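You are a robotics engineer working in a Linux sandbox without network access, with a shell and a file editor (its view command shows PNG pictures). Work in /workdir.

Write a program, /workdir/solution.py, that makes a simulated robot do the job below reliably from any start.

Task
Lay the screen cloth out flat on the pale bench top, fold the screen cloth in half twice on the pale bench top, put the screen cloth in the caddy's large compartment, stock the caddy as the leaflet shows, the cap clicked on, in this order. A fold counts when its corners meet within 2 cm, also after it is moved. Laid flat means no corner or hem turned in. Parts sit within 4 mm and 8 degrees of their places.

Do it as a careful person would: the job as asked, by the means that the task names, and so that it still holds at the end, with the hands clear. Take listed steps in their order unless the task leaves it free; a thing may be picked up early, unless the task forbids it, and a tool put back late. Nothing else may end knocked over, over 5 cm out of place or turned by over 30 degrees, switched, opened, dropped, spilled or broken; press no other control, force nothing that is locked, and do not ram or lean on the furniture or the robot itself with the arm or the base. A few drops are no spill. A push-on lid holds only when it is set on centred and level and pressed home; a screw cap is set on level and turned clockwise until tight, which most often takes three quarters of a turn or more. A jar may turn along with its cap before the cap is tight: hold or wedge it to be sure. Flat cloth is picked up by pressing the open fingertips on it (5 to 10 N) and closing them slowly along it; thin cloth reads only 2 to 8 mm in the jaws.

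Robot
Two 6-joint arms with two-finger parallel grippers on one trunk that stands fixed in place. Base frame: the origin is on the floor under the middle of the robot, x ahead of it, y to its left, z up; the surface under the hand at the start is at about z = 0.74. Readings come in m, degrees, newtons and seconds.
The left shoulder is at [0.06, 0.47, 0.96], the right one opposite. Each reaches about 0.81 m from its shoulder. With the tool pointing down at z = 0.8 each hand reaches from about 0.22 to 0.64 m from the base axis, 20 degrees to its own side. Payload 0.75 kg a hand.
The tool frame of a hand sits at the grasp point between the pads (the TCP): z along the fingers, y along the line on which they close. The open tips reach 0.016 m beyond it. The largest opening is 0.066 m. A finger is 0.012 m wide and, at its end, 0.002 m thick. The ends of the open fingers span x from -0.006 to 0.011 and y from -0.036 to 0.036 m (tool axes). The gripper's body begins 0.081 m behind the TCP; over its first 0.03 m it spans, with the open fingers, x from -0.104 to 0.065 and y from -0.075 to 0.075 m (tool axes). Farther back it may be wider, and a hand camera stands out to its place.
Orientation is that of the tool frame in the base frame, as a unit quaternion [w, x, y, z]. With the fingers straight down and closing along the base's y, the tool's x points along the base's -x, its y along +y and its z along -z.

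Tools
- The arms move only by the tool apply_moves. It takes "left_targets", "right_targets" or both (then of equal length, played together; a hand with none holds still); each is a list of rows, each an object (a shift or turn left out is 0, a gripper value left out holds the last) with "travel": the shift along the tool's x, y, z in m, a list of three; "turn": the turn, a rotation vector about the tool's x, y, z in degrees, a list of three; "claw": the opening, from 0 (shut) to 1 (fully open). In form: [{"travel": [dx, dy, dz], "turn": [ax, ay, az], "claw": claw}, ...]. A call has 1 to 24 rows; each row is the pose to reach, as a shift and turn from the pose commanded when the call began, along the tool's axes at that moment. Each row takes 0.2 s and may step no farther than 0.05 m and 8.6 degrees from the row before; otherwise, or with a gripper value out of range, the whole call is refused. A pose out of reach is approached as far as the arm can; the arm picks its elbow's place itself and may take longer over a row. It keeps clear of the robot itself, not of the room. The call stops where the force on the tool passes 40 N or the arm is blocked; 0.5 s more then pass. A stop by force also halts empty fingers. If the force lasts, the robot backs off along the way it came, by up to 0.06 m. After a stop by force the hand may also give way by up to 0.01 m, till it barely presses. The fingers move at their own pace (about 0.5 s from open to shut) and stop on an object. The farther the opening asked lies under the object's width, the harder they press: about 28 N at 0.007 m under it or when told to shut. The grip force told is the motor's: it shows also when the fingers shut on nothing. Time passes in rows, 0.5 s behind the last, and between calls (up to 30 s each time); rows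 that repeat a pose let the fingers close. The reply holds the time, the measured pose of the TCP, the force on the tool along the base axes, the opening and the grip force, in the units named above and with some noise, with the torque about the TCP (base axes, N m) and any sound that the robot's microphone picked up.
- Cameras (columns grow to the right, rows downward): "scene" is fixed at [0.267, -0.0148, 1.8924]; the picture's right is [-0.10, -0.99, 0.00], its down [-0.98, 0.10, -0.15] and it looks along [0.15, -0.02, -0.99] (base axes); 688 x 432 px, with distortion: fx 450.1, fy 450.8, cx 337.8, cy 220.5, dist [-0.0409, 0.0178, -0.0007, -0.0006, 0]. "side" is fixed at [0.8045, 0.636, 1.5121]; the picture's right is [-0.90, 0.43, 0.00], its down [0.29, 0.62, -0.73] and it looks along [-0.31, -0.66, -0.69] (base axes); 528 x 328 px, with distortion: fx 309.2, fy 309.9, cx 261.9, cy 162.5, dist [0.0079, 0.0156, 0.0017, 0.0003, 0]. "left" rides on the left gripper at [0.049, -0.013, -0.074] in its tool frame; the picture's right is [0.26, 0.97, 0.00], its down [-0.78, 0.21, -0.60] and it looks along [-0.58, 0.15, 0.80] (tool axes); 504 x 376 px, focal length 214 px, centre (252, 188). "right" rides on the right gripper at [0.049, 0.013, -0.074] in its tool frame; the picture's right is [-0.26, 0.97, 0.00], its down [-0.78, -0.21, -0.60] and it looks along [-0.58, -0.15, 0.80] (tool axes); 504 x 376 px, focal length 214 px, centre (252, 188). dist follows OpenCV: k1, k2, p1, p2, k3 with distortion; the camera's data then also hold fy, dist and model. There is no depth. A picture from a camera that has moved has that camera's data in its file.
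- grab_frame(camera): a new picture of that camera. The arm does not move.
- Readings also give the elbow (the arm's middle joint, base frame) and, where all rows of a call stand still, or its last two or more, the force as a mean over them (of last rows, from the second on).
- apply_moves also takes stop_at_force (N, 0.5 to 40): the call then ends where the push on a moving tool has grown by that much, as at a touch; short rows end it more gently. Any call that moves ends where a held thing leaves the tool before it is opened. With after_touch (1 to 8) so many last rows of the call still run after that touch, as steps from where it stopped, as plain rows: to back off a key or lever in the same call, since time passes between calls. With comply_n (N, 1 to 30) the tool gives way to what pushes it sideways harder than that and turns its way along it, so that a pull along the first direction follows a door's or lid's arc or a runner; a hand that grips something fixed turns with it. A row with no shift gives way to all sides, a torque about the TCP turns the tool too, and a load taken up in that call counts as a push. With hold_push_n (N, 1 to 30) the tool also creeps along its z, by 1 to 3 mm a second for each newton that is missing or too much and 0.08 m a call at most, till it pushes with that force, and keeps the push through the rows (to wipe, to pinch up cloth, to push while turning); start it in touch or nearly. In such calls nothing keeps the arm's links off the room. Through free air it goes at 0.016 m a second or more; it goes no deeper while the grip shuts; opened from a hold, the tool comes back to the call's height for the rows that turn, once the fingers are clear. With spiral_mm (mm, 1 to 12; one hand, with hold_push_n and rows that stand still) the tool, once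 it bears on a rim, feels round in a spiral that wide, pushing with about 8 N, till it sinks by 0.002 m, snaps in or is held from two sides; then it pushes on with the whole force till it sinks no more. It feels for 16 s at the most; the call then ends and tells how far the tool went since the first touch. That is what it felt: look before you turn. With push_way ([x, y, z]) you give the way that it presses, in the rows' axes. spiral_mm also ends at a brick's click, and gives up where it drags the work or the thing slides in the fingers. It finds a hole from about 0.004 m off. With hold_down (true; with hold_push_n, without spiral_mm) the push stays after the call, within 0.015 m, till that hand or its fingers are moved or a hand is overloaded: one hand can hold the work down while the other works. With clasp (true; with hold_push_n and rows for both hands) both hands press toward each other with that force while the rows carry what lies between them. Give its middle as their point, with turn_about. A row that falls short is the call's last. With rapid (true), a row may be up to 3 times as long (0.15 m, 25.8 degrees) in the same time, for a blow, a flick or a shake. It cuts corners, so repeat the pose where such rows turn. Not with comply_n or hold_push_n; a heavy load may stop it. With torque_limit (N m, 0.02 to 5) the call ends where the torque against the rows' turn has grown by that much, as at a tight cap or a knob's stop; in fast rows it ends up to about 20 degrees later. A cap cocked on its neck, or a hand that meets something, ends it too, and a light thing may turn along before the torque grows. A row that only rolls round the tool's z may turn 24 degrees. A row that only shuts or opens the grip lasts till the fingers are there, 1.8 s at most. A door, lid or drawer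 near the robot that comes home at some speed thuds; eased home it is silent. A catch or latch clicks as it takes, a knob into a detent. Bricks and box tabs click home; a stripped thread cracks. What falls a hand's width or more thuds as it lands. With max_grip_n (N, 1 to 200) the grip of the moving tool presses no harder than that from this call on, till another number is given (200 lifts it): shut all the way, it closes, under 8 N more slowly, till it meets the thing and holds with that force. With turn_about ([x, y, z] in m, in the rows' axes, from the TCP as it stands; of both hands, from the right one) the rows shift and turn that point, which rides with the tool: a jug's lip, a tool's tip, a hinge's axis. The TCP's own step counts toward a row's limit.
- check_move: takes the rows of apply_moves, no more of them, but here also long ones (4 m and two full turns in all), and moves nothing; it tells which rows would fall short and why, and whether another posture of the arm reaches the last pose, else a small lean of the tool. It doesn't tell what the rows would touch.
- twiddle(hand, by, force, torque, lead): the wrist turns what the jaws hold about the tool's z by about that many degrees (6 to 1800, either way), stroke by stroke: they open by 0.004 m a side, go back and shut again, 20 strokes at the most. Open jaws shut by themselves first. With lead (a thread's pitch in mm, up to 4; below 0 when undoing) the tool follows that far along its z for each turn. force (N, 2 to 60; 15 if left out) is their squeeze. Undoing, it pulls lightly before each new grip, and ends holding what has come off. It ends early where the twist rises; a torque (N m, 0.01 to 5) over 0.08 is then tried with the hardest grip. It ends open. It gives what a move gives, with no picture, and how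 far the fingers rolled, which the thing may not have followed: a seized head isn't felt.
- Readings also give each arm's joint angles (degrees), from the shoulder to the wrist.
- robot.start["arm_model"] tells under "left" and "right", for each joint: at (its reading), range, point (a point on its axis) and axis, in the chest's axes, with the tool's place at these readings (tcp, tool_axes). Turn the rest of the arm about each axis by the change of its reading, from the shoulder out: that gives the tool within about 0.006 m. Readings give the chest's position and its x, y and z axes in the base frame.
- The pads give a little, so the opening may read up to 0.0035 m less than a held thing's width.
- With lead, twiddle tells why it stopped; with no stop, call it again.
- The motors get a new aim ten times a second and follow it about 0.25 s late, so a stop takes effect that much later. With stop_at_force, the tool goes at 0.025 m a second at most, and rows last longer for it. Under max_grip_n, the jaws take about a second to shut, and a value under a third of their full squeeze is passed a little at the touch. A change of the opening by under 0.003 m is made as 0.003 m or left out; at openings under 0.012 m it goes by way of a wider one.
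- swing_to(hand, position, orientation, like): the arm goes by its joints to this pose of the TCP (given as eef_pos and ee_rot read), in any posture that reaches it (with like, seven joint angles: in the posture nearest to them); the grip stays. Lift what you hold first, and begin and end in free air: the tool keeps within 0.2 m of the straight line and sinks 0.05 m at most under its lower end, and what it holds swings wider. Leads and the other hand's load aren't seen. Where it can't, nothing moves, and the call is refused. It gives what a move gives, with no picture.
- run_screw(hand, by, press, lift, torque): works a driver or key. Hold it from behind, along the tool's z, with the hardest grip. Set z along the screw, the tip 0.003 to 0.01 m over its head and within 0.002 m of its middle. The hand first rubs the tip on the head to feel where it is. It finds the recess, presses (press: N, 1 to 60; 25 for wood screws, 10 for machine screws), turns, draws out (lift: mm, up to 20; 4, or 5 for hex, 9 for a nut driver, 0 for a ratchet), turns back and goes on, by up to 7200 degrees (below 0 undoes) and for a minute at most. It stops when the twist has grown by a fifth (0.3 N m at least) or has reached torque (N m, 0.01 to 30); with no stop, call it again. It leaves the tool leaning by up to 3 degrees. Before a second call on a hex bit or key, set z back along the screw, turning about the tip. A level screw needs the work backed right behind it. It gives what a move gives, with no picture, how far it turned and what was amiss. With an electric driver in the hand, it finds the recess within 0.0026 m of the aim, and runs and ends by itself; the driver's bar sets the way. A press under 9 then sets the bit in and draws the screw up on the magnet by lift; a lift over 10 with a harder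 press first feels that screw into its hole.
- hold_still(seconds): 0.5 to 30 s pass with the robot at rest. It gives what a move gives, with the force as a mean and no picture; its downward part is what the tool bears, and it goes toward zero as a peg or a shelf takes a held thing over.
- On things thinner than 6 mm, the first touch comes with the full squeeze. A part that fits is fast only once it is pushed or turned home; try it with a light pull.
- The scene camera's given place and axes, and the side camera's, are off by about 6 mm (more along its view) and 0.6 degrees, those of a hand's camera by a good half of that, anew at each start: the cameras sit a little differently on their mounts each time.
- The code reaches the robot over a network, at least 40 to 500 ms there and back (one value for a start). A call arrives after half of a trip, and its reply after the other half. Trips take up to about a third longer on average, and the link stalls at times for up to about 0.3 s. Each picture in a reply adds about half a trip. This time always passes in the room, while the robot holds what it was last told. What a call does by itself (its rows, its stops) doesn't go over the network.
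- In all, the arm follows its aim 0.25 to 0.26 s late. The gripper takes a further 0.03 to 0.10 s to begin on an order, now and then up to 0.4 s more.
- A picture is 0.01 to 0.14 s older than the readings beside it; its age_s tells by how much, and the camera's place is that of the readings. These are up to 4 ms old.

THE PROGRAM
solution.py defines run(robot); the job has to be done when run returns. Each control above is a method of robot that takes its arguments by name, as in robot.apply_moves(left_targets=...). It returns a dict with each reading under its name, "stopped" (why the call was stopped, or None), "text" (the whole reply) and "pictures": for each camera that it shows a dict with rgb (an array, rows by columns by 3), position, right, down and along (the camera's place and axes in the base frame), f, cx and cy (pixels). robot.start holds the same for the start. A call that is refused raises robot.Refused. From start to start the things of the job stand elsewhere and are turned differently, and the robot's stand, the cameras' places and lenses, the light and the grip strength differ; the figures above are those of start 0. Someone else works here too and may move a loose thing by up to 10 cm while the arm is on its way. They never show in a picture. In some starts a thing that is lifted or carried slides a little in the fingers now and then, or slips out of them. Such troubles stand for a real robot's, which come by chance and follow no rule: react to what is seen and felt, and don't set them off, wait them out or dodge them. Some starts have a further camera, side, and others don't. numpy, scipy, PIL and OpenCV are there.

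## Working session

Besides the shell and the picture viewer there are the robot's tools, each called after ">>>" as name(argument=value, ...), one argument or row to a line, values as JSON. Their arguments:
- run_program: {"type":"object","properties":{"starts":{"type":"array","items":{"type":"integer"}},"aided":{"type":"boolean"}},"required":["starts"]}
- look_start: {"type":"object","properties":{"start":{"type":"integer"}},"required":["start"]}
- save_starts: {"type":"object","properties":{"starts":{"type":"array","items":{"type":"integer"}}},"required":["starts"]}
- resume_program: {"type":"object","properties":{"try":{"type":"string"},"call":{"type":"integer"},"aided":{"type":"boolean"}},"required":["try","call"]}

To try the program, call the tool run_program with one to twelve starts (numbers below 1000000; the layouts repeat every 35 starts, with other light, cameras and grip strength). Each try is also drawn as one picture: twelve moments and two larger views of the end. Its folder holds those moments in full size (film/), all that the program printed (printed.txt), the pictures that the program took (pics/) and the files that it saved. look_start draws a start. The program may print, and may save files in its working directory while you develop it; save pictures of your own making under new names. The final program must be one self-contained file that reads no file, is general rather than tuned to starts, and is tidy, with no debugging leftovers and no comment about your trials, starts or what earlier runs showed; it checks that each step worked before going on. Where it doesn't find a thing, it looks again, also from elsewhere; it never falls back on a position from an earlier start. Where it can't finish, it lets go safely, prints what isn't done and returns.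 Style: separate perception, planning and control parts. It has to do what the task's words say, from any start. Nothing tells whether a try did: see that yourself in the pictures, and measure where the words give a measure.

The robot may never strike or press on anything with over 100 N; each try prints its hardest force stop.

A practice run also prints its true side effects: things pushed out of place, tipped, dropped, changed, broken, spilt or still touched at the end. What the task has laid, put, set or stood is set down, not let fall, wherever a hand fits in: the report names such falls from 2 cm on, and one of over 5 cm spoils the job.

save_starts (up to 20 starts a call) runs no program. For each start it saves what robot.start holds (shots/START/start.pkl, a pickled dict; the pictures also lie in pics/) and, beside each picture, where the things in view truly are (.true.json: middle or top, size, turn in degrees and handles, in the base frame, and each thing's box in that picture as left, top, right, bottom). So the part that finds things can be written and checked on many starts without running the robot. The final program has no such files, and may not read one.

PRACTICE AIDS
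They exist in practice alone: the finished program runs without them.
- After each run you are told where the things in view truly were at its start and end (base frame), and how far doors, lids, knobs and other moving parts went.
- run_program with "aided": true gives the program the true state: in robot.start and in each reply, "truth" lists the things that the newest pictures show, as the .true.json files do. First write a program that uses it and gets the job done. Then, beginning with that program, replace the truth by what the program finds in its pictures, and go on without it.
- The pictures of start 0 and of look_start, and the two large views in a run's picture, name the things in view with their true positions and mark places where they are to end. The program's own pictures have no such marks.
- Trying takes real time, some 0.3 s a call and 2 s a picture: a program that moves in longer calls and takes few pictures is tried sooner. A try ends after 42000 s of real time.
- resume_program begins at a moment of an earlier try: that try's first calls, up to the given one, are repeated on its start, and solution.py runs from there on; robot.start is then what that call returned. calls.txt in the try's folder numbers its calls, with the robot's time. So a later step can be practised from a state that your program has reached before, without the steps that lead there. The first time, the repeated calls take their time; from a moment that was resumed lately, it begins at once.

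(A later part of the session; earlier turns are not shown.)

```bash
cd /workdir; cat src/63_cloth_jobs.py src/31_plan_hands.py src/30_plan_base.py
```

```text
# ======================================================================================
# The job: the cloth
# ======================================================================================

def hang_up(rig, bench, grips):
    """Lift the cloth by two pinches and pull it taut. Give the bar's key, the hands' twists and the ways to lay it down:
    it has to trail on the side of the hands on which it lay, or else the hem between them would be turned in."""
    paths, key = raising_bar(rig.errors, bench, grips)
    start, twists = bar_between(grips)
    beyond = (bench.cloth.middle - start[:2]) @ direction(start[3] + 90)
    pinch(rig, grips)
    follow(rig, paths)
    key = stretch(rig, key, twists)
    clog('hang')  #D
    return key, twists, TOWARDS if key[4] < 0.33 and beyond > 0 else AWAY


def needed(plan):
    if plan is None:
        raise Mishap("the hands have no way to do that with the cloth")
    return plan


def stretch_and_lay(rig, bench, grips):
    """Hang the cloth up by two tips and lay it down; give the places where it was let go."""
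    key, twists, ways = hang_up(rig, bench, grips)
    hang = 0.26 if abs(key[4] - HEM_GAP) < 0.03 else 0.21 if key[4] > 0.33 else 0.29
    follow(rig, needed(plan_bar_lay(rig.errors, bench, key, twists, Trail(paying_out(hang), sheet_shape(key[4], hang), ways)))[0])
    log('DID shallow', 'towards' if ways is TOWARDS else 'away', 'gap %.0f' % (1000 * key[4]))  #D
    return release(rig, SIDES)


def lay_smoothly(rig, bench, grips, last_held, turn_over):
    """Hang the cloth up by two pinches well inside a hem, and lay it down so that the flap beyond them falls outwards;
    or lay it down the other way, on its face."""
    hidden = np.clip(CLOTH_SIDE * (1 - bench.cloth.share), 0, 0.05)
    held_before = (cdist([grip.place for grip in grips.values()], last_held) < 0.09).any(1).all()
    flap, hang = TUNE['deep'] - TUNE['opening'] / 2 + (0.6 if held_before else 0.15) * hidden, CLOTH_SIDE - TUNE['deep'] - TUNE['opening'] / 2
    key, twists, ways = hang_up(rig, bench, grips)
    if turn_over:
        trail = Trail(paying_out(hang), sheet_shape(key[4], hang), AWAY if ways is TOWARDS else TOWARDS)
    else:
        steps = np.subtract(paying_out(hang, flap + 0.017) + [(0, flap + 0.008)], [TUNE['back'] * flap, 0])
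        trail = Trail([*steps, (0, 0.008)], sheet_shape(key[4], hang + 0.01, flap + 0.05), ways)
    follow(rig, needed(plan_bar_lay(rig.errors, bench, key, twists, trail))[0])
    log('DID', 'Flip' if turn_over else 'deep', 'towards' if ways is TOWARDS else 'away', 'gap %.0f flap %.0f' % (1000 * key[4], 1000 * flap))  #D
    return release(rig, SIDES)


def hang_and_lay(rig, grips, paths):
    pinch(rig, grips)
    follow(rig, paths)
    log('DID strip')  #D
    return release(rig, list(grips))


def pull_out_pleats(rig, bench):
    """Pull the cloth taut along its slack lines. A line that does not give ends in a hem that is turned in."""
    in_vain = []
    for _ in range(6):
        before = bench.cloth
        if before.share < 0.55 or not (pull := plan_pull(rig.errors, bench, in_vain)):
            return
        draw_along(rig, *pull[1:])
        log('DID pull', mm(pull[0]))  #D
        look_at_cloth(rig, bench)
        along = unit(pull[0][1] - pull[0][0])
        if bench.cloth.spread(along) < before.spread(along) + 0.0006:
            in_vain.append(pull[0])


def stroke_corners(rig, bench):
    """Stroke each corner that falls short by a little outwards."""
    stroked = [bench.cloth.middle]
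    while bench.cloth.share > 0.93:
        corners = bench.cloth.full_corners()
        lacks = -bench.cloth.depth(corners)
        corners = corners[(lacks > 0.0065) & (lacks < 0.026) & (cdist(corners, stroked).min(1) > 0.1)]
        if not len(corners):
            return
        stroked.append(corners[0])
        if plan := plan_stroke(rig.errors, bench, corners[0]):
            stroke(rig, *plan)
            log('DID k', mm(corners[0]))  #D
            look_at_cloth(rig, bench)


def smooth(rig, bench):
    """Mend what can be mended without lifting the cloth."""
    pull_out_pleats(rig, bench)
    slide_clear(rig, bench)
    stroke_corners(rig, bench)


def slide_clear(rig, bench):
    """Draw a cloth that is all but flat off the bench's edge and off the things beside it."""
    for _ in range(2):
        if bench.cloth.share > 0.9 and not lies_clear(bench) and (slide := plan_slide(rig.errors, bench)):
            draw_along(rig, *slide[1:])
            log('DID slide')  #D
            look_at_cloth(rig, bench)


def lies_clear(bench):
    return room_at(bench, bench.cloth.points).min() > 0.001


def look_at_cloth(rig, bench):
    """See how the cloth lies. If it is not on the bench it may cling to a hand: open each over the bench and look again."""
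    clear_room(rig, bench)
    for side in SIDES:
        if bench.cloth is None:
            rig.fetch(side, over_work_area(rig.arms[side].errors, bench, SAFE_Z + 0.15), rig.arms[side].opening)
            rig.move(side, over_work_area(rig.arms[side].errors, bench, BENCH_Z + 0.07))
            rig.grip({side: FULL_OPENING})
            clear_room(rig, bench)
    if bench.cloth is None:
        raise Trouble("the cloth cannot be found")
    csnap(bench.scene, bench, 'f%d' % next(SNAPS))  #D


def spread_once(rig, bench, last_held, tries, turn_over):
    """Lift the cloth and lay it down again, in the best way that it offers; give the places where it was let go."""
    if grips := plan_deep_hold(rig.errors, bench, last_held, tries):
        last_held = lay_smoothly(rig, bench, grips, last_held, turn_over)
        look_at_cloth(rig, bench)
        if not turn_over:
            smooth(rig, bench)
        return last_held
    if grips := plan_two_hands(rig.errors, bench, last_held):
        last_held = stretch_and_lay(rig, bench, grips)
    elif plan := plan_one_hand(rig.errors, bench, last_held, tries):
        last_held = hang_and_lay(rig, *plan)
    else:
        raise Trouble("no hand can get at the cloth")
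    look_at_cloth(rig, bench)
    if bench.cloth.share > 0.88 and bench.cloth.depth(bench.cloth.frame()).min() > -0.011:
        smooth(rig, bench)
    return last_held


def lay_flat(rig, bench, attempts=30):
    """Work on the cloth till it lies flat where the hands can fold it. If it is all but flat twice,
    a corner is tucked under: then it is turned over, so that the corner can be stroked out."""
    last_held, mishaps, near_misses = np.zeros((0, 2)), 0, 0
    if bench.cloth.share > 0.8:
        smooth(rig, bench)
    for _ in range(attempts):
        if lies_flat(bench.cloth) and lies_clear(bench) and plan_first_fold(rig.errors, bench):
            return
        try:
            last_held, mishaps = spread_once(rig, bench, last_held, mishaps, near_misses == 2), 0
            near_misses = near_misses % 2 + (bench.cloth.share > 0.92 and not lies_flat(bench.cloth))
        except Mishap as mishap:
            log('MISHAP', mishap)  #D
            mishaps += 1
            if mishaps > 2:
                last_held = np.array([arm.pose.tip[:2] for arm in rig.arms.values()])
            put_down_anyhow(rig, bench)
            look_at_cloth(rig, bench)
    if not lies_flat(bench.cloth):
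        raise Trouble("the cloth could not be laid out flat")


# ======================================================================================
# Planning: pinches, and ways for one or two hands that hold the cloth
# ======================================================================================

PINCH_OPENING = 0.035
ROW_STEP = 0.03
WRIST_REACH = 0.592


def lean_to_reach(side, tips, hand=HAND + TIP[2], reach=WRIST_REACH):
    """How far the fingers must lean away from the shoulder to bring their tips to these points; 180 out of reach."""
    way = np.asarray(tips) - SHOULDER[side]
    share = (length(way) ** 2 + hand ** 2 - reach ** 2) / (2 * hand * length(way))
    lean = np.degrees(np.arctan2(way[..., 2], length(way[..., :2])) + np.arcsin(np.clip(share, -1, 1)))
    return np.where(share < 0.99, lean, 180.0)


def reaching(errors, tip, yaw, tilt=0.0, roll=0.0):
    """A pose with the fingers tilted towards the heading yaw and rolled to the right of it,
    and leaning outwards no more than they must; or None."""
    radial = rot_z(heading(tip - SHOULDER[errors.side]))
    axes = radial.T @ hand_axes(yaw, tilt) @ rot_x(roll)
    out, across, up = axes[:, 2] * (HAND + TIP[2])
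    least = lean_to_reach(errors.side, tip, np.hypot(out, up), np.sqrt(WRIST_REACH ** 2 - across ** 2))
    for lean in np.arange(max(least - np.degrees(np.arctan2(out, -up)), 0), 95, 2.0):
        pose = Pose.with_tip(tip, radial @ rot_y(-lean) @ axes)
        if reach_left(errors, pose) > 1.5:
            return pose
    return None


def level_tilt(side, tip, yaw):
    """The least tilt with which level fingertips reach a point; 0 if there is none."""
    tilts = np.array(sorted(range(-32, 42, 2), key=abs))
    wrists = [Pose.with_tip(tip, hand_axes(yaw, tilt)).point([0, 0, -HAND]) for tilt in tilts]
    return float(tilts[np.argmax(length(np.array(wrists) - SHOULDER[side]) < WRIST_REACH)])


def filled_in(keys, turning=6.0):
    """Rows from key to key; a key is x, y, z, a heading, and anything else that changes evenly."""
    keys = np.array(keys, float)
    counts = np.maximum(length(np.diff(keys[:, :3], axis=0)) / ROW_STEP, abs(np.diff(keys[:, 3])) / turning).astype(int) + 1
    return np.vstack([np.linspace(a, b, count + 1)[1:] for a, b, count in zip(keys, keys[1:], counts)])


def hand_path(errors, rows):
    """Poses for rows of x, y, z, yaw, tilt and perhaps roll; None if one is out of reach."""
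    path = []
    for row in rows:
        path.append(reaching(errors, np.array(row[:3]), *row[3:]))
        if path[-1] is None:
            return None
    return path


def bar_tip(side, key):
    """Where a hand's tips are for a key of the bar: the middle, heading and length of the line from left to right."""
    return np.r_[key[:2] + MIRROR[side] * key[4] / 2 * direction(key[3]), key[2]]


def bar_paths(errors, keys, twists, tilts=(0, 0)):
    """Poses of both hands for keys of the bar. Near the bench they tilt further, if that keeps the fingertips level."""
    paths = {}
    low = np.array(keys)[:, 2] < BENCH_Z + 0.05
    level = [max([tilt] + [level_tilt(side, bar_tip(side, key), key[3] + twists[side]) for key in np.array(keys)[low]], key=abs)
             for side, tilt in zip(SIDES, tilts)]
    rows = filled_in(np.c_[keys, np.where(low[:, None], level, tilts)])
    for i, side in enumerate(SIDES):
        paths[side] = hand_path(errors[side], [[*bar_tip(side, row), row[3] + twists[side], row[5 + i]] for row in rows])
        if paths[side] is None:
            return None
    return paths


def paths_clear(paths, solids, margin=0.003):
    """Whether there are paths, and hands with shut fingers keep clear of each other and of the solids on them."""
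    if paths is None or None in paths.values():
        return False
    some = {side: path[::-2] for side, path in paths.items()}
    return (all(clearance(hand_balls(pose, 0.004), solids) > margin for path in some.values() for pose in path)
            and (len(some) == 1 or paths_apart(some) > 0.008))


@dataclass
class Spot:
    """A place on the cloth to pinch. The fingers raise a ridge with this heading, give or take the slack."""
    place: np.ndarray
    ridge: float
    slack: float = 30.0
    opening: float = PINCH_OPENING
    floor: float = BENCH_Z


@dataclass
class Pinch:
    """A way to pinch a spot with both fingertips on the bench."""
    place: np.ndarray
    yaw: float
    tilt: float
    opening: float
    cost: float = 0.0
    floor: float = BENCH_Z
    roll: float = 0.0

    def above(self, height):
        """The pose with the fingertips' lowest edge so high over the floor."""
        lowest = 0.005 * abs(np.sin(np.radians(self.tilt)))
        return Pose.with_tip(at_height(self.place, self.floor + height + lowest), hand_axes(self.yaw, self.tilt) @ rot_x(self.roll))

    def dipping(self, way, angle):
        """The same with the hand rolled, so that the finger on the side of the heading way is the lower."""
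        return replace(self, roll=angle * np.sign(wrap(way - self.yaw)))

    def key(self, height):
        return [*self.place, self.floor + height, self.yaw, self.tilt]

    def hovering(self, errors):
        return reaching(errors, at_height(self.place, SAFE_Z), self.yaw, self.tilt)

    def possible(self, errors, solids):
        return (all(reach_left(errors, self.above(height)) > 1 for height in (-0.004, 0.035))
                and self.hovering(errors) is not None
                and all(clearance(hand_balls(self.above(height), self.opening + 0.004), solids) > 0.003
                        for height in (0, 0.03, 0.07)))


def pinches(errors, spot, solids):
    """The ways for one hand to pinch a spot, best first."""
    found, radial = [], heading(spot.place - SHOULDER[errors.side][:2])
    if lean_to_reach(errors.side, at_height(spot.place, BENCH_Z)) > 42:
        return found
    for flip, off in itertools.product((0, 180), np.arange(-90, 90, 15.0)):
        yaw = radial + wrap(spot.ridge + flip + off - radial)
        least = level_tilt(errors.side, at_height(spot.place, BENCH_Z), yaw)
        for tilt in (least, least + np.copysign(12, least)) if abs(off) <= spot.slack else ():
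            cost = (off / 40) ** 2 + (tilt / 35) ** 2 + ((yaw - radial) / 200) ** 2
            option = Pinch(spot.place, yaw, tilt, spot.opening, cost, spot.floor)
            if abs(tilt) < 42 and option.possible(errors, solids):
                found.append(option)
                break
    return sorted(found, key=lambda option: option.cost)


def both_fit(errors, grips):
    """Whether the hands can come to their pinches together."""
    over = {side: grip.hovering(errors[side]) for side, grip in grips.items()}
    return (min(arms_apart(over), arms_apart({side: grip.above(0) for side, grip in grips.items()})) > 0.016
            and transit({side: stowed(side) for side in SIDES}, over, 0.25) is not None)


def pinch_pairs(errors, spots, solids):
    """The ways to pinch two spots, the first with the left hand, best first."""
    left = pinches(errors["left"], spots[0], solids)
    right = pinches(errors["right"], spots[1], solids) if left else []
    for pair in sorted(itertools.product(left, right), key=lambda pair: pair[0].cost + pair[1].cost):
        if both_fit(errors, dict(zip(SIDES, pair))):
            yield dict(zip(SIDES, pair))


def bar_between(grips, height=0.0):
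    """The key of the bar between two pinches, and each hand's yaw against it."""
    left, right = (grips[side].place for side in SIDES)
    way = -90 + wrap(heading(right - left) + 90)
    return np.r_[(left + right) / 2, BENCH_Z + height, way, length(right - left)], {side: grips[side].yaw - way for side in SIDES}


def room_at(bench, places):
    """How far places on the bench are from its edges and from the things on it."""
    solids = [bench.tray, bench.caddy, *bench.standing()]
    return np.min([solid.beside(places) - 0.06 * (solid.top > CARRY_Z) for solid in solids]
                  + [places[..., 0] - bench.corner[0] + 0.005, bench.corner[0] + 0.46 - places[..., 0]], axis=0)


def over_work_area(errors, bench, z):
    place = bench.work_area().middle / 2 + [0.18, 0.01 - 0.05 * MIRROR[errors.side]]
    return reaching(errors, at_height(place, z), heading(place - SHOULDER[errors.side][:2]))


def paying_out(hang, end=0.008):
    """Ways back from the end, and heights, along which a hanging cloth first grazes the bench and is then paid out."""
    return [(hang + 0.04, hang + 0.012), (hang - 0.025, hang - 0.02), (0.42 * hang, max(0.55 * hang, end + 0.03)), (0.0, end)]


@dataclass
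class Trail:
    """How a hanging cloth is to be laid down behind the fingertips."""
    steps: list             # the fingertips' ways back from the end, and their heights
    shape: list             # the cloth's outline about the end: ahead, to the left
    ways: dict              # the headings in which the fingertips may travel, each with a cost
    near: tuple = None      # where the end should be, if that matters

    def keys(self, end, way, *rest):
        return np.array([[*(end - back * direction(way)), BENCH_Z + height, *rest] for back, height in self.steps])

    def sites(self, bench, sides, gap=0.0):
        """Costs, ends and headings, best first."""
        grid = Grid(bench.place(0.02, 0.84), bench.place(0.42, 0.26), 0.0125)
        ends, sites = grid.xy.reshape(-1, 2), []
        outline = resampled(np.array(self.shape), 0.03)
        astray = 0 if self.near is None else (length(ends - self.near) / 0.08) ** 2
        for way, cost in self.ways.items():
            room = room_at(bench, ends[:, None] + outline @ rot_z(way)[:2, :2].T).min(1)
            cost = cost + astray + (np.maximum(0.022 - room, 0) / 0.012) ** 2
            for side, (back, height) in itertools.product(sides, (self.steps[0], (0, 0.008))):
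                tips = ends - back * direction(way) + [0, -MIRROR[side] * gap / 2] @ rot_z(wrap(way, 180))[:2, :2].T
                lean = np.maximum(lean_to_reach(side, at_height(tips, BENCH_Z + height)), 0)
                cost = cost + (lean / (25 if back == 0 else 60)) ** 2 + 50 * (lean > (42 if back == 0 else 90))
                cost = cost + (np.maximum(tips[:, 0] - bench.corner[0] - 0.44, 0) / 0.01) ** 2 + (np.maximum(0.23 - tips[:, 0], 0) / 0.02) ** 2
            sites += [(cost[i], ends[i], way) for i in np.argsort(cost)[:40:5]]
        return sorted(sites, key=lambda site: site[0])


# ======================================================================================
# Planning: reach, room and ways through free air
# ======================================================================================

JOINT_LIMITS = np.array([[-165, 165], [-98, 67.5], [20, 170], [-120, 120], [12, 120], [-168, 168]])
SAFE_Z = BENCH_Z + 0.16           # empty fingertips at this height pass over all that stands near


def reach_left(errors, pose):
    """How many degrees the tightest joint has to spare at a pose; negative out of reach."""
    joints = errors.motor_angles(pose)
    return float(min((joints - JOINT_LIMITS[:, 0]).min(), (JOINT_LIMITS[:, 1] - joints).min()))


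def ball_box(low, high, radius):
    """Balls (x, y, z, radius) that fill a box."""
    ticks = [np.linspace(a + radius, b - radius, int(np.ceil((b - a) / radius / 1.3))) for a, b in zip(low, high)]
    return np.array([[*centre, radius * 1.1] for centre in itertools.product(*ticks)])


HAND_BALLS = np.vstack([ball_box([-0.042, -0.075, -0.125], [0.042, 0.075, -0.081], 0.02),
                        ball_box([-0.04, -0.04, -0.2], [0.04, 0.04, -0.125], 0.035),
                        ball_box([-0.116, -0.026, -0.145], [-0.04, 0.026, -0.085], 0.025),
                        ball_box([0.03, -0.03, -0.11], [0.068, 0.03, -0.066], 0.018), [[0, 0, -HAND, 0.042]]])


def hand_balls(pose, opening):
    """The hand as balls (x, y, z, radius) in the base frame. The fingers taper towards their tips."""
    rise = np.array([0.002, 0.008, 0.015, 0.024, 0.035, 0.048, 0.063, 0.08])
    radius = 0.002 + 0.19 * rise
    fingers = [np.c_[TIP[0] + edge * 0.004 + 0 * rise, sign * (opening / 2 + radius), TIP[2] - rise, radius]
               for sign in (-1, 1) for edge in (-1, 1)]
    balls = np.vstack([*fingers, HAND_BALLS])
    return np.c_[pose.point(balls[:, :3]), balls[:, 3]]


def arm_balls(side, pose, opening=FULL_OPENING):
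    joints, wrist = inverse(side, pose), pose.place - HAND * pose.axes[:, 2]
    elbow = SHOULDER[side] + rot_z(MIRROR[side] * joints[0]) @ rot_y(joints[1]) @ UPPER_ARM
    return np.vstack([hand_balls(pose, opening), np.c_[np.linspace(wrist, elbow, 7), np.full(7, 0.042)]])


def arms_apart(poses):
    left, right = (arm_balls(side, poses[side]) for side in SIDES)
    return float((cdist(left[:, :3], right[:, :3]) - left[:, 3:] - right[:, 3]).min())


def clearance(balls, solids):
    """The least distance between the balls and the solids, as far as it is under 0.03."""
    low, high = (balls[:, :3] - balls[:, 3:]).min(0), (balls[:, :3] + balls[:, 3:]).max(0)
    middle, extent = (low + high)[:2] / 2, length(high[:2] - low[:2]) / 2
    near = [solid for solid in solids if solid.top > low[2] - 0.03
            and np.hypot(*(solid.middle[:2] - middle)) < extent + np.hypot(*solid.half) + solid.radius + 0.03]
    return min([float((solid.distance(balls[:, :3]) - balls[:, 3]).min()) for solid in near], default=0.03)


def polar_pose(side, azimuth, reach, z, lean=0.0, twist=0.0):
    """A pose at an azimuth (towards the robot's middle) and a reach from the shoulder."""
    yaw = MIRROR[side] * azimuth
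    return Pose(at_height(SHOULDER[side][:2] + reach * direction(yaw), z),
                hand_axes(yaw, lean) @ rot_z(-MIRROR[side] * twist))


def stowed(side):
    """Over the robot's own base, where the hand hides nothing of the bench."""
    return polar_pose(side, 88, 0.24, 1.04)


def paths_apart(paths):
    """The least distance between the arms as they follow their paths row by row."""
    count = max(len(path) for path in paths.values())
    return min(arms_apart({side: path[min(row, len(path) - 1)] for side, path in paths.items()}) for row in range(count))


def transit(starts, goals, speed):
    """Paths that take the hands to their goals, one waiting for the other where they would meet."""
    paths = {side: around(side, starts[side], goals[side], speed) if side in goals else [starts[side]] for side in SIDES}
    options = [paths] + [{**paths, side: [starts[side]] * wait + paths[side]} for wait in (4, 8, 16, 32) for side in goals]
    for option in options:
        if paths_apart(option) > 0.015:
            return {side: option[side] for side in goals}
    return None
```

```bash
cd /workdir/dev; cat f.sh; for s in 23 25 26 27 32; do echo "== $s"; grep -h -E "TR F|LAYERS|hold \[|F2 plan" ../runs/066_start$s/log.txt | awk '/TR F1 start/{buf=""} {buf=buf"\n"$0} END{print buf}' | sed -e 's/^\[[0-9]* t[0-9]*\] //' | tr -s ' ' | awk '/^hold/{printf "%s ",$2; next} {print}' | cut -c1-200; done; echo; grep -h "LAYERS" ../runs/055_start*/log.txt | tr -s ' '| cut -c1-160
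```

```text
cd /workdir/runs; for d in $(ls -d $1_start* | sort -t t -k3 -n); do echo "== $d"; grep -E "STEP|LAYERS|MISHAP (fold|put)|Trouble|Error" $d/log.txt | sed -E 's/^\[[0-9]+ //; s/ +/ /g; s/\[ /[/g; s/t[0-9]+\] LAYERS/   /; s/share.*//' | cut -c1-140; done
== 23

TR F1 start u [-105 131 -115 128] v [-145 -147 149 147] z [16 3 1 1] tipz 37 max 385 top 52 w [0.0022, 0.0022]
TR F1 hang u [-18 7 -3 0] v [-140 -147 150 145] z [55 42 42 47] tipz 174 max 297 top 188 w [0.0022, 0.0022]
TR F1 laid u [138 139 132 136] v [-146 -149 150 143] z [1 5 3 1] tipz 12 max 299 top 27 w [0.0022, 0.0022]
F2 plan [305.3, -69.8] -18 [27, -8] [[298.9, -75.4], [413.1, -93.6]] -99
[0.0053] [0.004] [0.0029] [0.0033] [0.0031] [0.0037] [0.0035] TR F2 start u [-114 -118 119 118] v [ -8 -10 4 5] z [2 1 1 7] tipz 15 max 237 top 46 w [0.0035, 0.0037]
TR F2 hang u [-10 -13 -8 14] v [ -4 -7 -12 4] z [48 39 39 45] tipz 169 max 30 top 200 w [0.0035, 0.0037]
TR F2 laid u [113 123 124 120] v [ 1 -5 1 7] z [3 1 1 8] tipz 14 max 15 top 44 w [0.0037, 0.0037]
LAYERS u [141 151 152 147] v [73 68 74 79] z [3 1 1 9] max 14 top 0.758 share 1.05 [155.6, 155.9]
LAYERS u [141 151 152 147] v [73 68 74 79] z [3 1 1 9] max 14 top 0.758 share 1.05 [155.6, 155.9]
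[0.0048] LAYERS u [146 150 149 143] v [77 75 79 82] z [ 5 6 5 14] max 13 top 0.759 share 1.02 [151.4, 153.1]
LAYERS u [146 150 149 143] v [77 75 79 82] z [ 5 6 5 14] max 13 top 0.759 share 1.02 [151.4, 153.1]
== 25

TR F1 start u [-115 125 -121 125] v [-152 -146 143 150] z [3 2 1 1] tipz 36 max 385 top 51 w [0.0029, 0.0029]
TR F1 hang u [11 17 11 15] v [-151 -148 142 147] z [43 45 44 42] tipz 174 max 298 top 189 w [0.0029, 0.0029]
TR F1 laid u [136 136 134 135] v [-149 -147 146 148] z [1 4 6 8] tipz 12 max 297 top 25 w [0.0029, 0.0029]
F2 plan [324.2, -59.7] -17 [30, 0] [[315.2, -77.4], [429.8, -95.6]] -99
[0.0038] [0.0032] [0.0029] [0.0035] [0.0032] [0.0035] [0.0032] TR F2 start u [-118 -117 131 115] v [0 2 1 1] z [6 5 1 4] tipz 16 max 249 top 40 w [0.0032, 0.0035]
TR F2 hang u [-17 -17 7 6] v [ 9 4 -3 4] z [52 51 22 45] tipz 170 max 40 top 193 w [0.0032, 0.0035]
TR F2 laid u [104 108 141 116] v [12 9 4 12] z [1 1 5 6] tipz 13 max 37 top 36 w [0.0032, 0.0035]
LAYERS u [136 139 172 148] v [72 69 63 71] z [1 1 3 6] max 37 top 0.761 share 1.07 [148.8, 171.1]
LAYERS u [136 139 172 148] v [72 69 63 71] z [1 1 3 6] max 37 top 0.761 share 1.07 [148.8, 171.1]
[0.0035] LAYERS u [146 145 173 148] v [69 67 56 68] z [ 5 7 21 11] max 34 top 0.767 share 1.07 [148.1, 168.8]
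LAYERS u [146 145 173 148] v [69 67 56 68] z [ 5 7 21 11] max 34 top 0.767 share 1.07 [148.1, 168.8]
== 26

TR F1 start u [-121 120 -122 123] v [-137 -145 154 144] z [1 1 2 1] tipz 36 max 385 top 51 w [0.003, 0.0026]
TR F1 hang u [ 8 8 6 15] v [-134 -146 155 144] z [49 46 45 43] tipz 175 max 301 top 190 w [0.003, 0.0026]
TR F1 laid u [123 132 126 130] v [-129 -147 154 144] z [ 4 6 12 14] tipz 11 max 301 top 24 w [0.003, 0.0026]
F2 plan [330.1, -15.5] -18 [27, -8] [[344.9, -71.5], [458.1, -89.5]] -99
[0.0053] [0.0046] [0.0043] [0.0036] [0.004] [0.0043] [0.004] TR F2 start u [-125 -134 112 128] v [ 0 -3 -7 -1] z [12 11 6 9] tipz 16 max 262 top 34 w [0.004, 0.0043]
TR F2 hang u [-19 -19 6 7] v [ 4 2 -1 9] z [42 30 36 37] tipz 169 max 27 top 186 w [0.004, 0.0043]
TR F2 laid u [123 134 128 128] v [ -1 -5 -13 -1] z [ 1 4 22 22] tipz 12 max 25 top 31 w [0.004, 0.004]
LAYERS u [138 150 144 142] v [68 66 58 69] z [ 1 3 22 22] max 24 top 0.764 share 1.02 [150.5, 154.7]
LAYERS u [138 150 144 142] v [68 66 58 69] z [ 1 3 22 22] max 24 top 0.764 share 1.02 [150.5, 154.7]
[0.005] LAYERS u [143 147 139 137] v [71 70 67 72] z [ 5 7 24 23] max 20 top 0.765 share 1.00 [150.8, 150.9]
LAYERS u [143 147 139 137] v [71 70 67 72] z [ 5 7 24 23] max 20 top 0.765 share 1.00 [150.8, 150.9]
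== 27

TR F1 start u [-117 115 -127 118] v [-147 -142 146 154] z [7 1 6 1] tipz 39 max 381 top 57 w [0.0021, 0.0024]
TR F1 hang u [ 8 9 -6 4] v [-141 -138 149 151] z [49 51 42 42] tipz 175 max 293 top 192 w [0.0021, 0.0024]
TR F1 laid u [128 130 128 130] v [-140 -137 154 155] z [4 5 1 4] tipz 11 max 295 top 25 w [0.0024, 0.0024]
F2 plan [342.7, -82.5] -18 [30, 0] [[362.2, -67.4], [473.8, -101.6]] -107
[0.0053] [0.0046] [0.0038] [0.0038] [0.0028] [0.0032] [0.0038] TR F2 start u [-139 -139 126 125] v [-6 -7 -3 -3] z [4 1 5 6] tipz 14 max 264 top 35 w [0.0038, 0.0032]
TR F2 hang u [-25 -11 3 5] v [ -1 -5 -10 -8] z [35 27 31 37] tipz 171 max 30 top 193 w [0.0038, 0.0032]
TR F2 laid u [127 136 133 130] v [ 5 -4 -5 -5] z [1 6 8 9] tipz 13 max 14 top 29 w [0.0038, 0.0032]
LAYERS u [139 149 146 143] v [73 65 64 63] z [1 6 8 9] max 14 top 0.752 share 1.03 [152.6, 153.7]
LAYERS u [139 149 146 143] v [73 65 64 63] z [1 6 8 9] max 14 top 0.752 share 1.03 [152.6, 153.7]
[0.0046] LAYERS u [146 151 150 145] v [66 61 59 58] z [ 5 10 12 12] max 11 top 0.757 share 1.02 [150.8, 153.7]
LAYERS u [146 151 150 145] v [66 61 59 58] z [ 5 10 12 12] max 11 top 0.757 share 1.02 [150.8, 153.7]
== 32

TR F1 start u [-118 119 -120 121] v [-148 -151 147 136] z [ 1 11 1 11] tipz 37 max 382 top 52 w [0.0028, 0.0028]
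TR F1 hang u [ 0 17 -4 8] v [-148 -149 147 137] z [45 50 43 47] tipz 176 max 297 top 191 w [0.0028, 0.0028]
TR F1 laid u [129 128 133 127] v [-152 -152 145 133] z [ 1 14 1 12] tipz 11 max 298 top 24 w [0.0028, 0.0028]
F2 plan [365.0, -26.3] -17 [36, 4] [[381.8, -68.9], [496.2, -87.1]] -99
[0.0049] [0.0046] [0.0028] [0.0024] [0.0038] [0.0038] [0.0035] TR F2 start u [-120 -132 135 133] v [-9 -5 8 5] z [12 1 1 14] tipz 16 max 268 top 34 w [0.0035, 0.0038]
TR F2 hang u [-15 -4 13 29] v [ 7 10 9 6] z [45 27 28 39] tipz 172 max 45 top 182 w [0.0035, 0.0038]
TR F2 laid u [117 140 144 137] v [-10 1 0 0] z [ 1 5 9 20] tipz 12 max 30 top 27 w [0.0038, 0.0035]
LAYERS u [127 149 153 146] v [57 69 68 69] z [ 1 5 9 20] max 29 top 0.763 share 1.02 [151.9, 152.9]
LAYERS u [127 149 153 146] v [57 69 68 69] z [ 1 5 9 20] max 29 top 0.763 share 1.02 [151.9, 152.9]
[0.0038] LAYERS u [148 151 152 146] v [69 71 71 70] z [ 5 11 13 22] max 17 top 0.766 share 1.02 [150.0, 151.5]
LAYERS u [148 151 152 146] v [69 71 71 70] z [ 5 11 13 22] max 17 top 0.766 share 1.02 [150.0, 151.5]

[344 t808] LAYERS u [129 160 157 147] v [75 54 65 65] z [ 1 1 5 14] max 37 top 0.762 share 1.03 [148.9, 158.6]
[344 t808] LAYERS u [129 160 157 147] v [75 54 65 65] z [ 1 1 5 14] max 37 top 0.762 share 1.03 [148.9, 158.6]
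[355 t839] LAYERS u [147 165 161 150] v [73 54 66 66] z [ 5 7 12 21] max 26 top 0.767 share 1.03 [147.0, 160.0]
[355 t839] LAYERS u [147 165 161 150] v [73 54 66 66] z [ 5 7 12 21] max 26 top 0.767 share 1.03 [147.0, 160.0]
[361 t721] LAYERS u [134 149 148 149] v [56 56 82 85] z [1 1 1 2] max 33 top 0.768 share 1.10 [158.0, 171.0]
[361 t721] LAYERS u [134 149 148 149] v [56 56 82 85] z [1 1 1 2] max 33 top 0.768 share 1.10 [158.0, 171.0]
[371 t748] LAYERS u [144 153 152 150] v [51 48 76 79] z [5 5 5 6] max 31 top 0.765 share 1.13 [158.2, 170.3]
[371 t748] LAYERS u [144 153 152 150] v [51 48 76 79] z [5 5 5 6] max 31 top 0.765 share 1.13 [158.2, 170.3]
[305 t604] LAYERS u [123 157 153 155] v [76 57 59 58] z [5 1 5 5] max 39 top 0.758 share 1.05 [156.9, 160.7]
[305 t604] LAYERS u [123 157 153 155] v [76 57 59 58] z [5 1 5 5] max 39 top 0.758 share 1.05 [156.9, 160.7]
[316 t632] LAYERS u [141 155 154 149] v [75 66 65 64] z [ 6 5 7 10] max 16 top 0.761 share 1.03 [152.2, 157.1]
[316 t632] LAYERS u [141 155 154 149] v [75 66 65 64] z [ 6 5 7 10] max 16 top 0.761 share 1.03 [152.2, 157.1]
[443 t1020] LAYERS u [130 147 151 151] v [83 52 54 51] z [1 1 2 5] max 38 top 0.764 share 1.07 [150.5, 170.6]
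[443 t1020] LAYERS u [130 147 151 151] v [83 52 54 51] z [1 1 2 5] max 38 top 0.764 share 1.07 [150.5, 170.6]
[454 t1051] LAYERS u [148 154 157 156] v [78 47 48 45] z [ 5 6 8 10] max 34 top 0.77 share 1.07 [151.1, 170.2]
[454 t1051] LAYERS u [148 154 157 156] v [78 47 48 45] z [ 5 6 8 10] max 34 top 0.77 share 1.07 [151.1, 170.2]
[409 t898] LAYERS u [131 154 157 148] v [87 80 71 75] z [ 1 1 7 13] max 30 top 0.775 share 1.02 [149.1, 159.4]
[409 t898] LAYERS u [131 154 157 148] v [87 80 71 75] z [ 1 1 7 13] max 30 top 0.775 share 1.02 [149.1, 159.4]
[420 t929] LAYERS u [144 152 152 145] v [78 75 68 72] z [ 5 10 16 18] max 16 top 0.763 share 1.01 [148.6, 154.2]
[420 t929] LAYERS u [144 152 152 145] v [78 75 68 72] z [ 5 10 16 18] max 16 top 0.763 share 1.01 [148.6, 154.2]
[329 t736] LAYERS u [126 142 149 147] v [72 60 68 65] z [5 1 1 5] max 24 top 0.758 share 1.01 [150.7, 151.6]
[329 t736] LAYERS u [126 142 149 147] v [72 60 68 65] z [5 1 1 5] max 24 top 0.758 share 1.01 [150.7, 151.6]
[339 t764] LAYERS u [146 149 151 147] v [65 58 66 61] z [ 6 7 8 12] max 8 top 0.761 share 1.03 [151.2, 151.7]
[339 t764] LAYERS u [146 149 151 147] v [65 58 66 61] z [ 6 7 8 12] max 8 top 0.761 share 1.03 [151.2, 151.7]
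[257 t492] LAYERS u [128 154 150 152] v [85 69 74 67] z [1 1 2 3] max 30 top 0.763 share 1.02 [152.6, 156.3]
[257 t492] LAYERS u [128 154 150 152] v [85 69 74 67] z [1 1 2 3] max 30 top 0.763 share 1.02 [152.6, 156.3]
[267 t518] LAYERS u [147 161 159 151] v [74 63 66 62] z [ 5 5 6 11] max 19 top 0.763 share 1.05 [151.0, 160.0]
[267 t518] LAYERS u [147 161 159 151] v [74 63 66 62] z [ 5 5 6 11] max 19 top 0.763 share 1.05 [151.0, 160.0]
[318 t682] LAYERS u [121 145 181 160] v [70 60 47 73] z [ 1 1 1 11] max 65 top 0.765 share 1.15 [151.5, 180.0]
[318 t682] LAYERS u [121 145 181 160] v [70 60 47 73] z [ 1 1 1 11] max 65 top 0.765 share 1.15 [151.5, 180.0]
[329 t712] LAYERS u [134 152 175 158] v [68 59 47 78] z [ 5 5 25 16] max 50 top 0.765 share 1.13 [155.0, 168.6]
[329 t712] LAYERS u [134 152 175 158] v [68 59 47 78] z [ 5 5 25 16] max 50 top 0.765 share 1.13 [155.0, 168.6]
```

```bash
cd /workdir/runs/066_start26; ls | grep -v -E "^c[0-9]|top.jpg" | tr '\n' ' '; python3 - <<E
import pickle,glob
f=sorted(glob.glob('c*_f*.pkl'))[-1]
d=pickle.load(open(f,'rb')); print(f,d['truth']['screen cloth'])
E
cat ../../dev/z.py
```

```text
calls.txt film film.png k055_held.pkl k057_held.pkl k059_held.pkl k079_held.pkl k082_held.pkl k084_held.pkl k555_held.pkl k558_held.pkl k560_held.pkl k577_held.pkl k579_held.pkl k581_held.pkl k600_held.pkl k603_held.pkl k605_held.pkl k621_held.pkl k625_held.pkl k628_held.pkl k659_held.pkl k661_held.pkl k663_held.pkl log.txt pics printed.txt ready.pkl s055_held.jpg s057_held.jpg s059_held.jpg s079_held.jpg s082_held.jpg s084_held.jpg s511_creased_s.jpg s512_creased_s.jpg s517_both_l.jpg s518_both_s.jpg s522_both_s.jpg s525_laid_s.jpg s555_held.jpg s558_held.jpg s560_held.jpg s577_held.jpg s579_held.jpg s579_socket.jpg s581_held.jpg s590_seat.jpg s600_held.jpg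 s603_held.jpg s605_held.jpg s621_held.jpg s625_bottle.jpg s625_held.jpg s628_held.jpg s636_seat.jpg s659_held.jpg s661_held.jpg s663_held.jpg solution.py st1_462.pkl st2_483.pkl st3_533.pkl st4_544.pkl c543_f24.pkl {'name': 'screen cloth', 'centre': [0.464, -0.326, 0.749], 'corners': [[0.385, -0.259, 0.745], [0.393, -0.405, 0.752], [0.539, -0.396, 0.747], [0.527, -0.249, 0.747]], 'top_z': 0.765, 'own_corners': [[0.527, -0.249, 0.747], [0.529, -0.253, 0.745], [0.53, -0.259, 0.763], [0.525, -0.257, 0.764]], 'lies_open': 0.26, 'n': 543}
# z.py cols file... : c*.pkl -> zoomed top view round the cloth with true corners; jpg as is
from a23 import *
from PIL import Image
import os
def zoomed(f,half=float(os.environ.get("H",0.17))):
    cell=half/189
    b,V,d=loadc(f); m=b.cloth.middle; g=Grid(m-half,m+half,cell)
    im=np.clip(cv2.remap(V.rgb.astype(np.float32),g.pixels(V,BENCH_Z+0.005),None,cv2.INTER_CUBIC),0,255).astype(np.uint8)
    for k,c in enumerate(d['truth'].get('screen cloth',{}).get('own_corners',[])):
        p=tuple(int(v) for v in g.index(np.array(c))[::-1]); cv2.circle(im,p,3,(255,0,0),1); cv2.putText(im,str(k),(p[0]+4,p[1]-4+10*(k%2)),0,.4,(255,0,0),1)
    return im
cols=int(sys.argv[1]); ims=[]
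for pat in sys.argv[2:]:
    for f in sorted(glob.glob('/workdir/runs/'+pat)):
        im=zoomed(f) if f.endswith('.pkl') else np.array(Image.open(f).convert('RGB'))
        s=min(376/im.shape[0],504/im.shape[1]); im=cv2.resize(im,None,fx=s,fy=s,interpolation=cv2.INTER_AREA)
        cv2.putText(im,'/'.join(f.split('/')[-2:])[:-4],(3,12),0,.42,(0,0,255),1); ims.append(im)
rows=[]
for i in range(0,len(ims),cols):
    rows.append(np.hstack([np.pad(x,((0,378-x.shape[0]),(0,2),(0,0))) for x in ims[i:i+cols]]))
W=max(r.shape[1] for r in rows); os.makedirs('/workdir/view',exist_ok=True)
Image.fromarray(np.vstack([np.pad(r,((0,0),(0,W-r.shape[1]),(0,0))) for r in rows])).save('/workdir/view/a.png')
```

```bash
cd /workdir/runs; for s in 6 12 28 31 34; do echo "== $s" $(ls 066_start$s | grep '^st[0-9]'); grep -h -E "TR F1 laid|STEP fold|hold \[|F2 plan|MISHAP fold|pinched" 066_start$s/log.txt | awk '/TR F1 laid/{on=1} on{print} /MISHAP fold/{on=0}' | tr -s ' ' | cut -c1-170; done; for s in 23 25 26 27 32; do echo "== $s" $(ls 066_start$s | grep '^st[0-9]'); grep -h -B2 -A1 "F2 plan" 066_start$s/log.txt | grep pinched | cut -c1-170;  grep -h -B2 "STEP fold it in half T" 066_start$s/log.txt | grep -o -E "top 0.*|STEP.*" | tr '\n' ' '; done; cat ../dev/t11.py | head -60; cat ../dev/var.py | tail -20
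```

```text
== 6 st1_447.pkl st2_469.pkl
[461 t1156] TR F1 laid u [127 127 131 133] v [-150 -151 146 143] z [1 8 1 2] tipz 12 max 297 top 25 w [0.0029, 0.0024]
[468 t1168] STEP fold it in half True [150.7, 296.5]
[469 t1172] F2 plan [330.0, -22.5] -18 [30, 0] [[347.8, -73.5], [459.2, -107.5]] -107
[475 t1189] pinched {'right': ([345.3, -27.3], -18, 0, 0.0035, [1.8, 0.6, -0.4], 9, 0)}
[477 t1192] hold [0.0026]
[480 t1199] hold [0.0022]
[480 t1199] MISHAP fold it in half again the fingers have not caught the cloth
== 12 st1_605.pkl
[619 t1312] TR F1 laid u [125 125 108 130] v [-137 -148 157 148] z [1 1 1 5] tipz 13 max 306 top 25 w [0.0026, 0.0026]
[626 t1326] STEP fold it in half False [149.8, 303.6]
[626 t1326] MISHAP fold it in half the cloth does not lie as it should
== 28 st1_301.pkl st2_323.pkl
[315 t688] TR F1 laid u [131 130 127 131] v [-152 -151 145 143] z [1 3 1 2] tipz 11 max 297 top 26 w [0.0028, 0.0023]
[322 t699] STEP fold it in half True [149.8, 298.0]
[323 t702] F2 plan [333.1, -62.7] -18 [27, -8] [[347.0, -69.1], [460.0, -86.9]] -99
[329 t718] pinched {'right': ([348.3, -67.8], -18, -8, 0.0037, [0.7, 0.1, 0.7], 4, 0)}
[331 t721] hold [0.0037]
[334 t731] hold [0.0021]
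[334 t731] MISHAP fold it in half again the fingers have not caught the cloth
== 31 st1_275.pkl st1_427.pkl st1_599.pkl st2_448.pkl st2_620.pkl
[289 t601] TR F1 laid u [133 135 117 138] v [-138 -149 157 144] z [1 3 1 8] tipz 12 max 307 top 23 w [0.0027, 0.0024]
[296 t611] STEP fold it in half False [152.5, 306.7]
[296 t611] MISHAP fold it in half the cloth does not lie as it should
[440 t931] TR F1 laid u [131 133 128 131] v [-149 -144 147 152] z [ 2 4 8 10] tipz 11 max 301 top 25 w [0.0024, 0.002]
[447 t942] STEP fold it in half True [151.1, 299.7]
[448 t945] F2 plan [327.9, -87.7] -18 [30, 0] [[345.6, -71.4], [457.4, -105.6]] -107
[454 t961] pinched {'right': ([343.1, -92.6], -18, 0, 0.0078, [0.8, 0.7, 1.5], 9, 0)}
[456 t963] hold [0.0031]
[459 t969] hold [0.0044]
[463 t976] hold [0.0034]
[467 t982] hold [0.0041]
[471 t988] hold [0.0041]
[475 t995] hold [0.0044]
[481 t1006] hold [0.0]
[481 t1006] MISHAP fold it in half again the fingers have not caught the cloth
[612 t1297] TR F1 laid u [130 132 132 128] v [-144 -146 152 148] z [ 1 4 3 12] tipz 11 max 298 top 26 w [0.0024, 0.0027]
[619 t1307] STEP fold it in half True [148.5, 297.1]
[620 t1310] F2 plan [332.6, -89.1] -18 [33, 0] [[346.9, -79.9], [456.1, -97.1]] -99
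[626 t1326] pinched {'right': ([347.9, -94.1], -18, 0, 0.0044, [1.6, 0.1, 0.4], 7, 0)}
[628 t1328] hold [0.0037]
[631 t1333] hold [0.002]
[631 t1333] MISHAP fold it in half again the fingers have not caught the cloth
== 34 st1_493.pkl st2_515.pkl st3_583.pkl
[507 t980] TR F1 laid u [124 128 122 128] v [-140 -145 158 145] z [ 1 16 1 1] tipz 12 max 303 top 29 w [0.0029, 0.0023]
[514 t989] STEP fold it in half True [151.4, 302.7]
[515 t993] F2 plan [307.6, -62.8] -17 [27, -8] [[311.3, -79.5], [424.7, -97.5]] -99
[521 t1008] pinched {'right': ([322.8, -67.5], -17, -8, 0.0044, [3.9, 0.1, -0.5], 7, 0)}
[523 t1010] hold [0.0042]
[526 t1016] hold [0.002]
[526 t1016] MISHAP fold it in half again the fingers have not caught the cloth
== 23 st1_467.pkl st2_490.pkl st3_540.pkl st4_551.pkl
[496 t1097] pinched {'right': ([320.6, -74.7], -18, -8, 0.0055, [1.8, -0.1, 0.2], 8, 0)}
top 0.754  STEP fold it in half True [148.0, 301.0] == 25 st1_260.pkl st2_285.pkl st3_335.pkl st4_347.pkl
[291 t606] pinched {'right': ([339.4, -64.5], -17, 0, 0.0042, [1.4, 0.6, 1.2], 5, 0)}
top 0.749  STEP fold it in half True [151.1, 296.3] == 26 st1_462.pkl st2_483.pkl st3_533.pkl st4_544.pkl
[489 t1099] pinched {'right': ([345.3, -20.3], -18, -8, 0.0056, [1.0, 0.8, 1.7], 7, 0)}
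top 0.756  STEP fold it in half True [149.0, 295.0] == 27 st1_277.pkl st2_298.pkl st3_349.pkl st4_361.pkl
[304 t600] pinched {'right': ([357.9, -87.5], -18, 0, 0.0056, [0.4, -0.2, 1.2], 4, 0)}
top 0.749  STEP fold it in half True [149.6, 298.2] == 32 st1_333.pkl st2_354.pkl st3_404.pkl st4_415.pkl
[359 t746] pinched {'right': ([380.3, -30.9], -17, 4, 0.0049, [2.9, 1.2, 0.2], 10, 0)}
top 0.757  STEP fold it in half True [149.7, 297.6] import re
RUN,START=(lambda m:(int(m[1]),int(m[2])) if m else (56,20))(re.search(r'(\d+)_start(\d+)',os.getcwd()))
BASE=dict(n=5,z=0.016,H=0.036,rest=0.02,op=0.035,o0=0.05,zl=0.012,last=0.021,lays=[45],carry=False,H0=0.02)
VAR={56:dict(lays=[45,0,45],carry=True),57:dict(z=0.016,H=0.024,rest=0.024),58:dict(n=3,z=0.012,H=0.045,rest=0.025),59:dict(z=0.022,H=0.045,rest=0.026)}
exec(open('/workdir/dev/var.py').read())
V={**BASE,**VAR.get(RUN,{})}; TUNE.update({k:v for k,v in V.items() if k in TUNE})
ORDER=[None]; REF=[None]
def peek(rig):
    rig.robot.grab_frame(camera='right'); return tc()*1000
I=lambda a:np.round(a).astype(int)
def trace(rig,tag,way=None):
    C=peek(rig); order=ORDER[0]; way=REF[0] if way is None else way
    tip=rig.arms['right'].pose.tip*1000; b=-direction(way); rt=np.array([b[1],-b[0]]); u=(C[order,:2]-tip[:2])@b
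    log('TR',tag,'u',I(u),'v',I((C[order,:2]-tip[:2])@rt),'z',I(C[order,2]-740),'tipz %.0f'%(tip[2]-740),'max %.0f'%length(C[:,None]-C[None]).max(),'top %.0f'%(1000*TRUTH['screen cloth']['top_z']-740),
        'gath o %.0f i %.0f'%(147-(u[3]-u[0])/2,147-(u[2]-u[1])/2),'w',[rig.arms[s].width for s in SIDES])
def bar_way(rig): return heading(rig.arms['right'].pose.tip-rig.arms['left'].pose.tip)-90
def regrip(rig,side,grip,z,H,rest,tag):
    rig.move(side,grip.above(z+grip.opening/2*np.sin(np.radians(grip.roll))),speed=0.06)
    if V.get('tr',1) and side=='right': trace(rig,tag+' over')
    close_slowly(rig,{side:grip})
    if V.get('tr',1): trace(rig,tag+' shut')
    if H>z: rig.move(side,grip.above(H),grip.above(rest),speed=0.08)
    if V.get('tr',1): trace(rig,tag+' lift')
def rolled(errors,path,way,most):
    share=lambda p:np.clip((BENCH_Z+0.10-p.tip[2])/0.08,0,1)
    return [Pose.with_tip(p.tip,turn_matrix(np.radians(most*share(p))*np.r_[direction(way+90),0])@p.axes) for p in path]
def best_rolled(errors,paths,way,most,solids):
    out=dict(paths); got={}
    for s in SIDES[::-1]:
        for r in range(most,0,-5):
            p=rolled(errors[s],paths[s],way,r)
            if all(reach_left(errors[s],q)>1 for q in p+[p[-1].shifted(-0.05*p[-1].axes[:,2])]) and paths_clear({**out,s:p},solids): out[s]=p; got[s]=r; break
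    log('rolls',got); return out
def convex(hang,end=0.012): return [(hang+0.095,hang+0.012),(hang+0.03,hang-0.018),(0.088,hang-0.034),(0.042,0.058),(0,end)]
_po=paying_out
def paying_out(hang,end=0.008,drag=0.0): return convex(hang) if hang==SPINE_HANG and V.get('convex',1) else _po(hang,end,drag)
def slip_both(rig):
    rig.grip({s:LET_GO for s in SIDES},rows=2)
    rig.glide({s:rig.arms[s].goal.shifted(-0.05*rig.arms[s].goal.axes[:,2]) for s in SIDES},speed=0.12)
def second(rig,bench):
    steps,grip,paths,way=needed(plan_second_fold(rig.errors,bench))
    inward=direction(steps[0].yaw); REF[0]=steps[0].yaw-90
    steps=[replace(steps[0],place=p,opening=V['op']) for p in np.linspace(steps[0].place,steps[-1].place,V['n'])]
    C=tc(); r=np.argsort(C[:,:2]@direction(REF[0])); R=sorted(r[2:],key=lambda i:C[i,2]); L=sorted(r[:2],key=lambda i:C[i,2]); ORDER[0]=V.get('order') or [R[1],R[0],L[0],L[1]]; log('order',ORDER[0])
    pinch(rig,{'right':replace(steps[0],opening=V['o0'])},4.0,V['H0']); trace(rig,'g0')
    if V['H0']>V['rest']+0.004: rig.move('right',steps[0].above(V['rest']),speed=0.08)
    prog=[(g,V.get('zm',V['z']),V['H'],V['rest']) for g in steps[1:-1]]+[(steps[-1],*q) for q in V['ends']]
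    for k,(g,*q) in enumerate(prog):
        rig.grip({'right':g.opening}); regrip(rig,'right',g,*q,'g%d'%(k+1)); trace(rig,'g%d'%(k+1))
    rig.travel({"left": grip.hovering(rig.errors["left"])}, openings={"left": grip.opening}); rig.move("left", grip.above(0.055))
    for q in V['lends']:
        if rig.arms['left'].opening<0.01: rig.grip({'left':grip.opening})
        regrip(rig,'left',grip,*q,'left')
    trace(rig,'both'); shot(rig.look('left'),'both'); shot(rig.look('right'),'both')
    z=[p.tip[2] for p in paths['left']]; k=int(np.argmax(np.array(z)>max(z)-1e-4))+1
    follow(rig,{s:p[:k]+p[k-1:k]*2 for s,p in paths.items()}); trace(rig,'hang',bar_way(rig)); FILM.append('hang'); film(rig,'hang',['side'])
    for j,roll in enumerate(V['lays']):
        if j: follow(rig,{s:p[::-1]+p[:1]*2 for s,p in lay.items()}); trace(rig,'hang',bar_way(rig))
        lay=best_rolled(rig.errors,{s:p[k:] for s,p in paths.items()},way,roll,bench.solids())
        follow(rig,lay); trace(rig,'laid %d'%roll,bar_way(rig))
BASE.update(tr=0,last=0.014,lin=0.02,wider=0.004,ends=[(0.016,0.026,0.026),(0.028,0,0)],lends=[(0.02,0,0)])
VAR.update({63:dict(),
64:dict(ends=[(0.022,0,0)],lends=[(0.012,0.026,0.026),(0.028,0,0)]),
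65:dict(n=6,zm=0.012,H=0.02,rest=0.02,op=0.026,ends=[(0.014,0,0)],lends=[(0.016,0,0)]),
})
```

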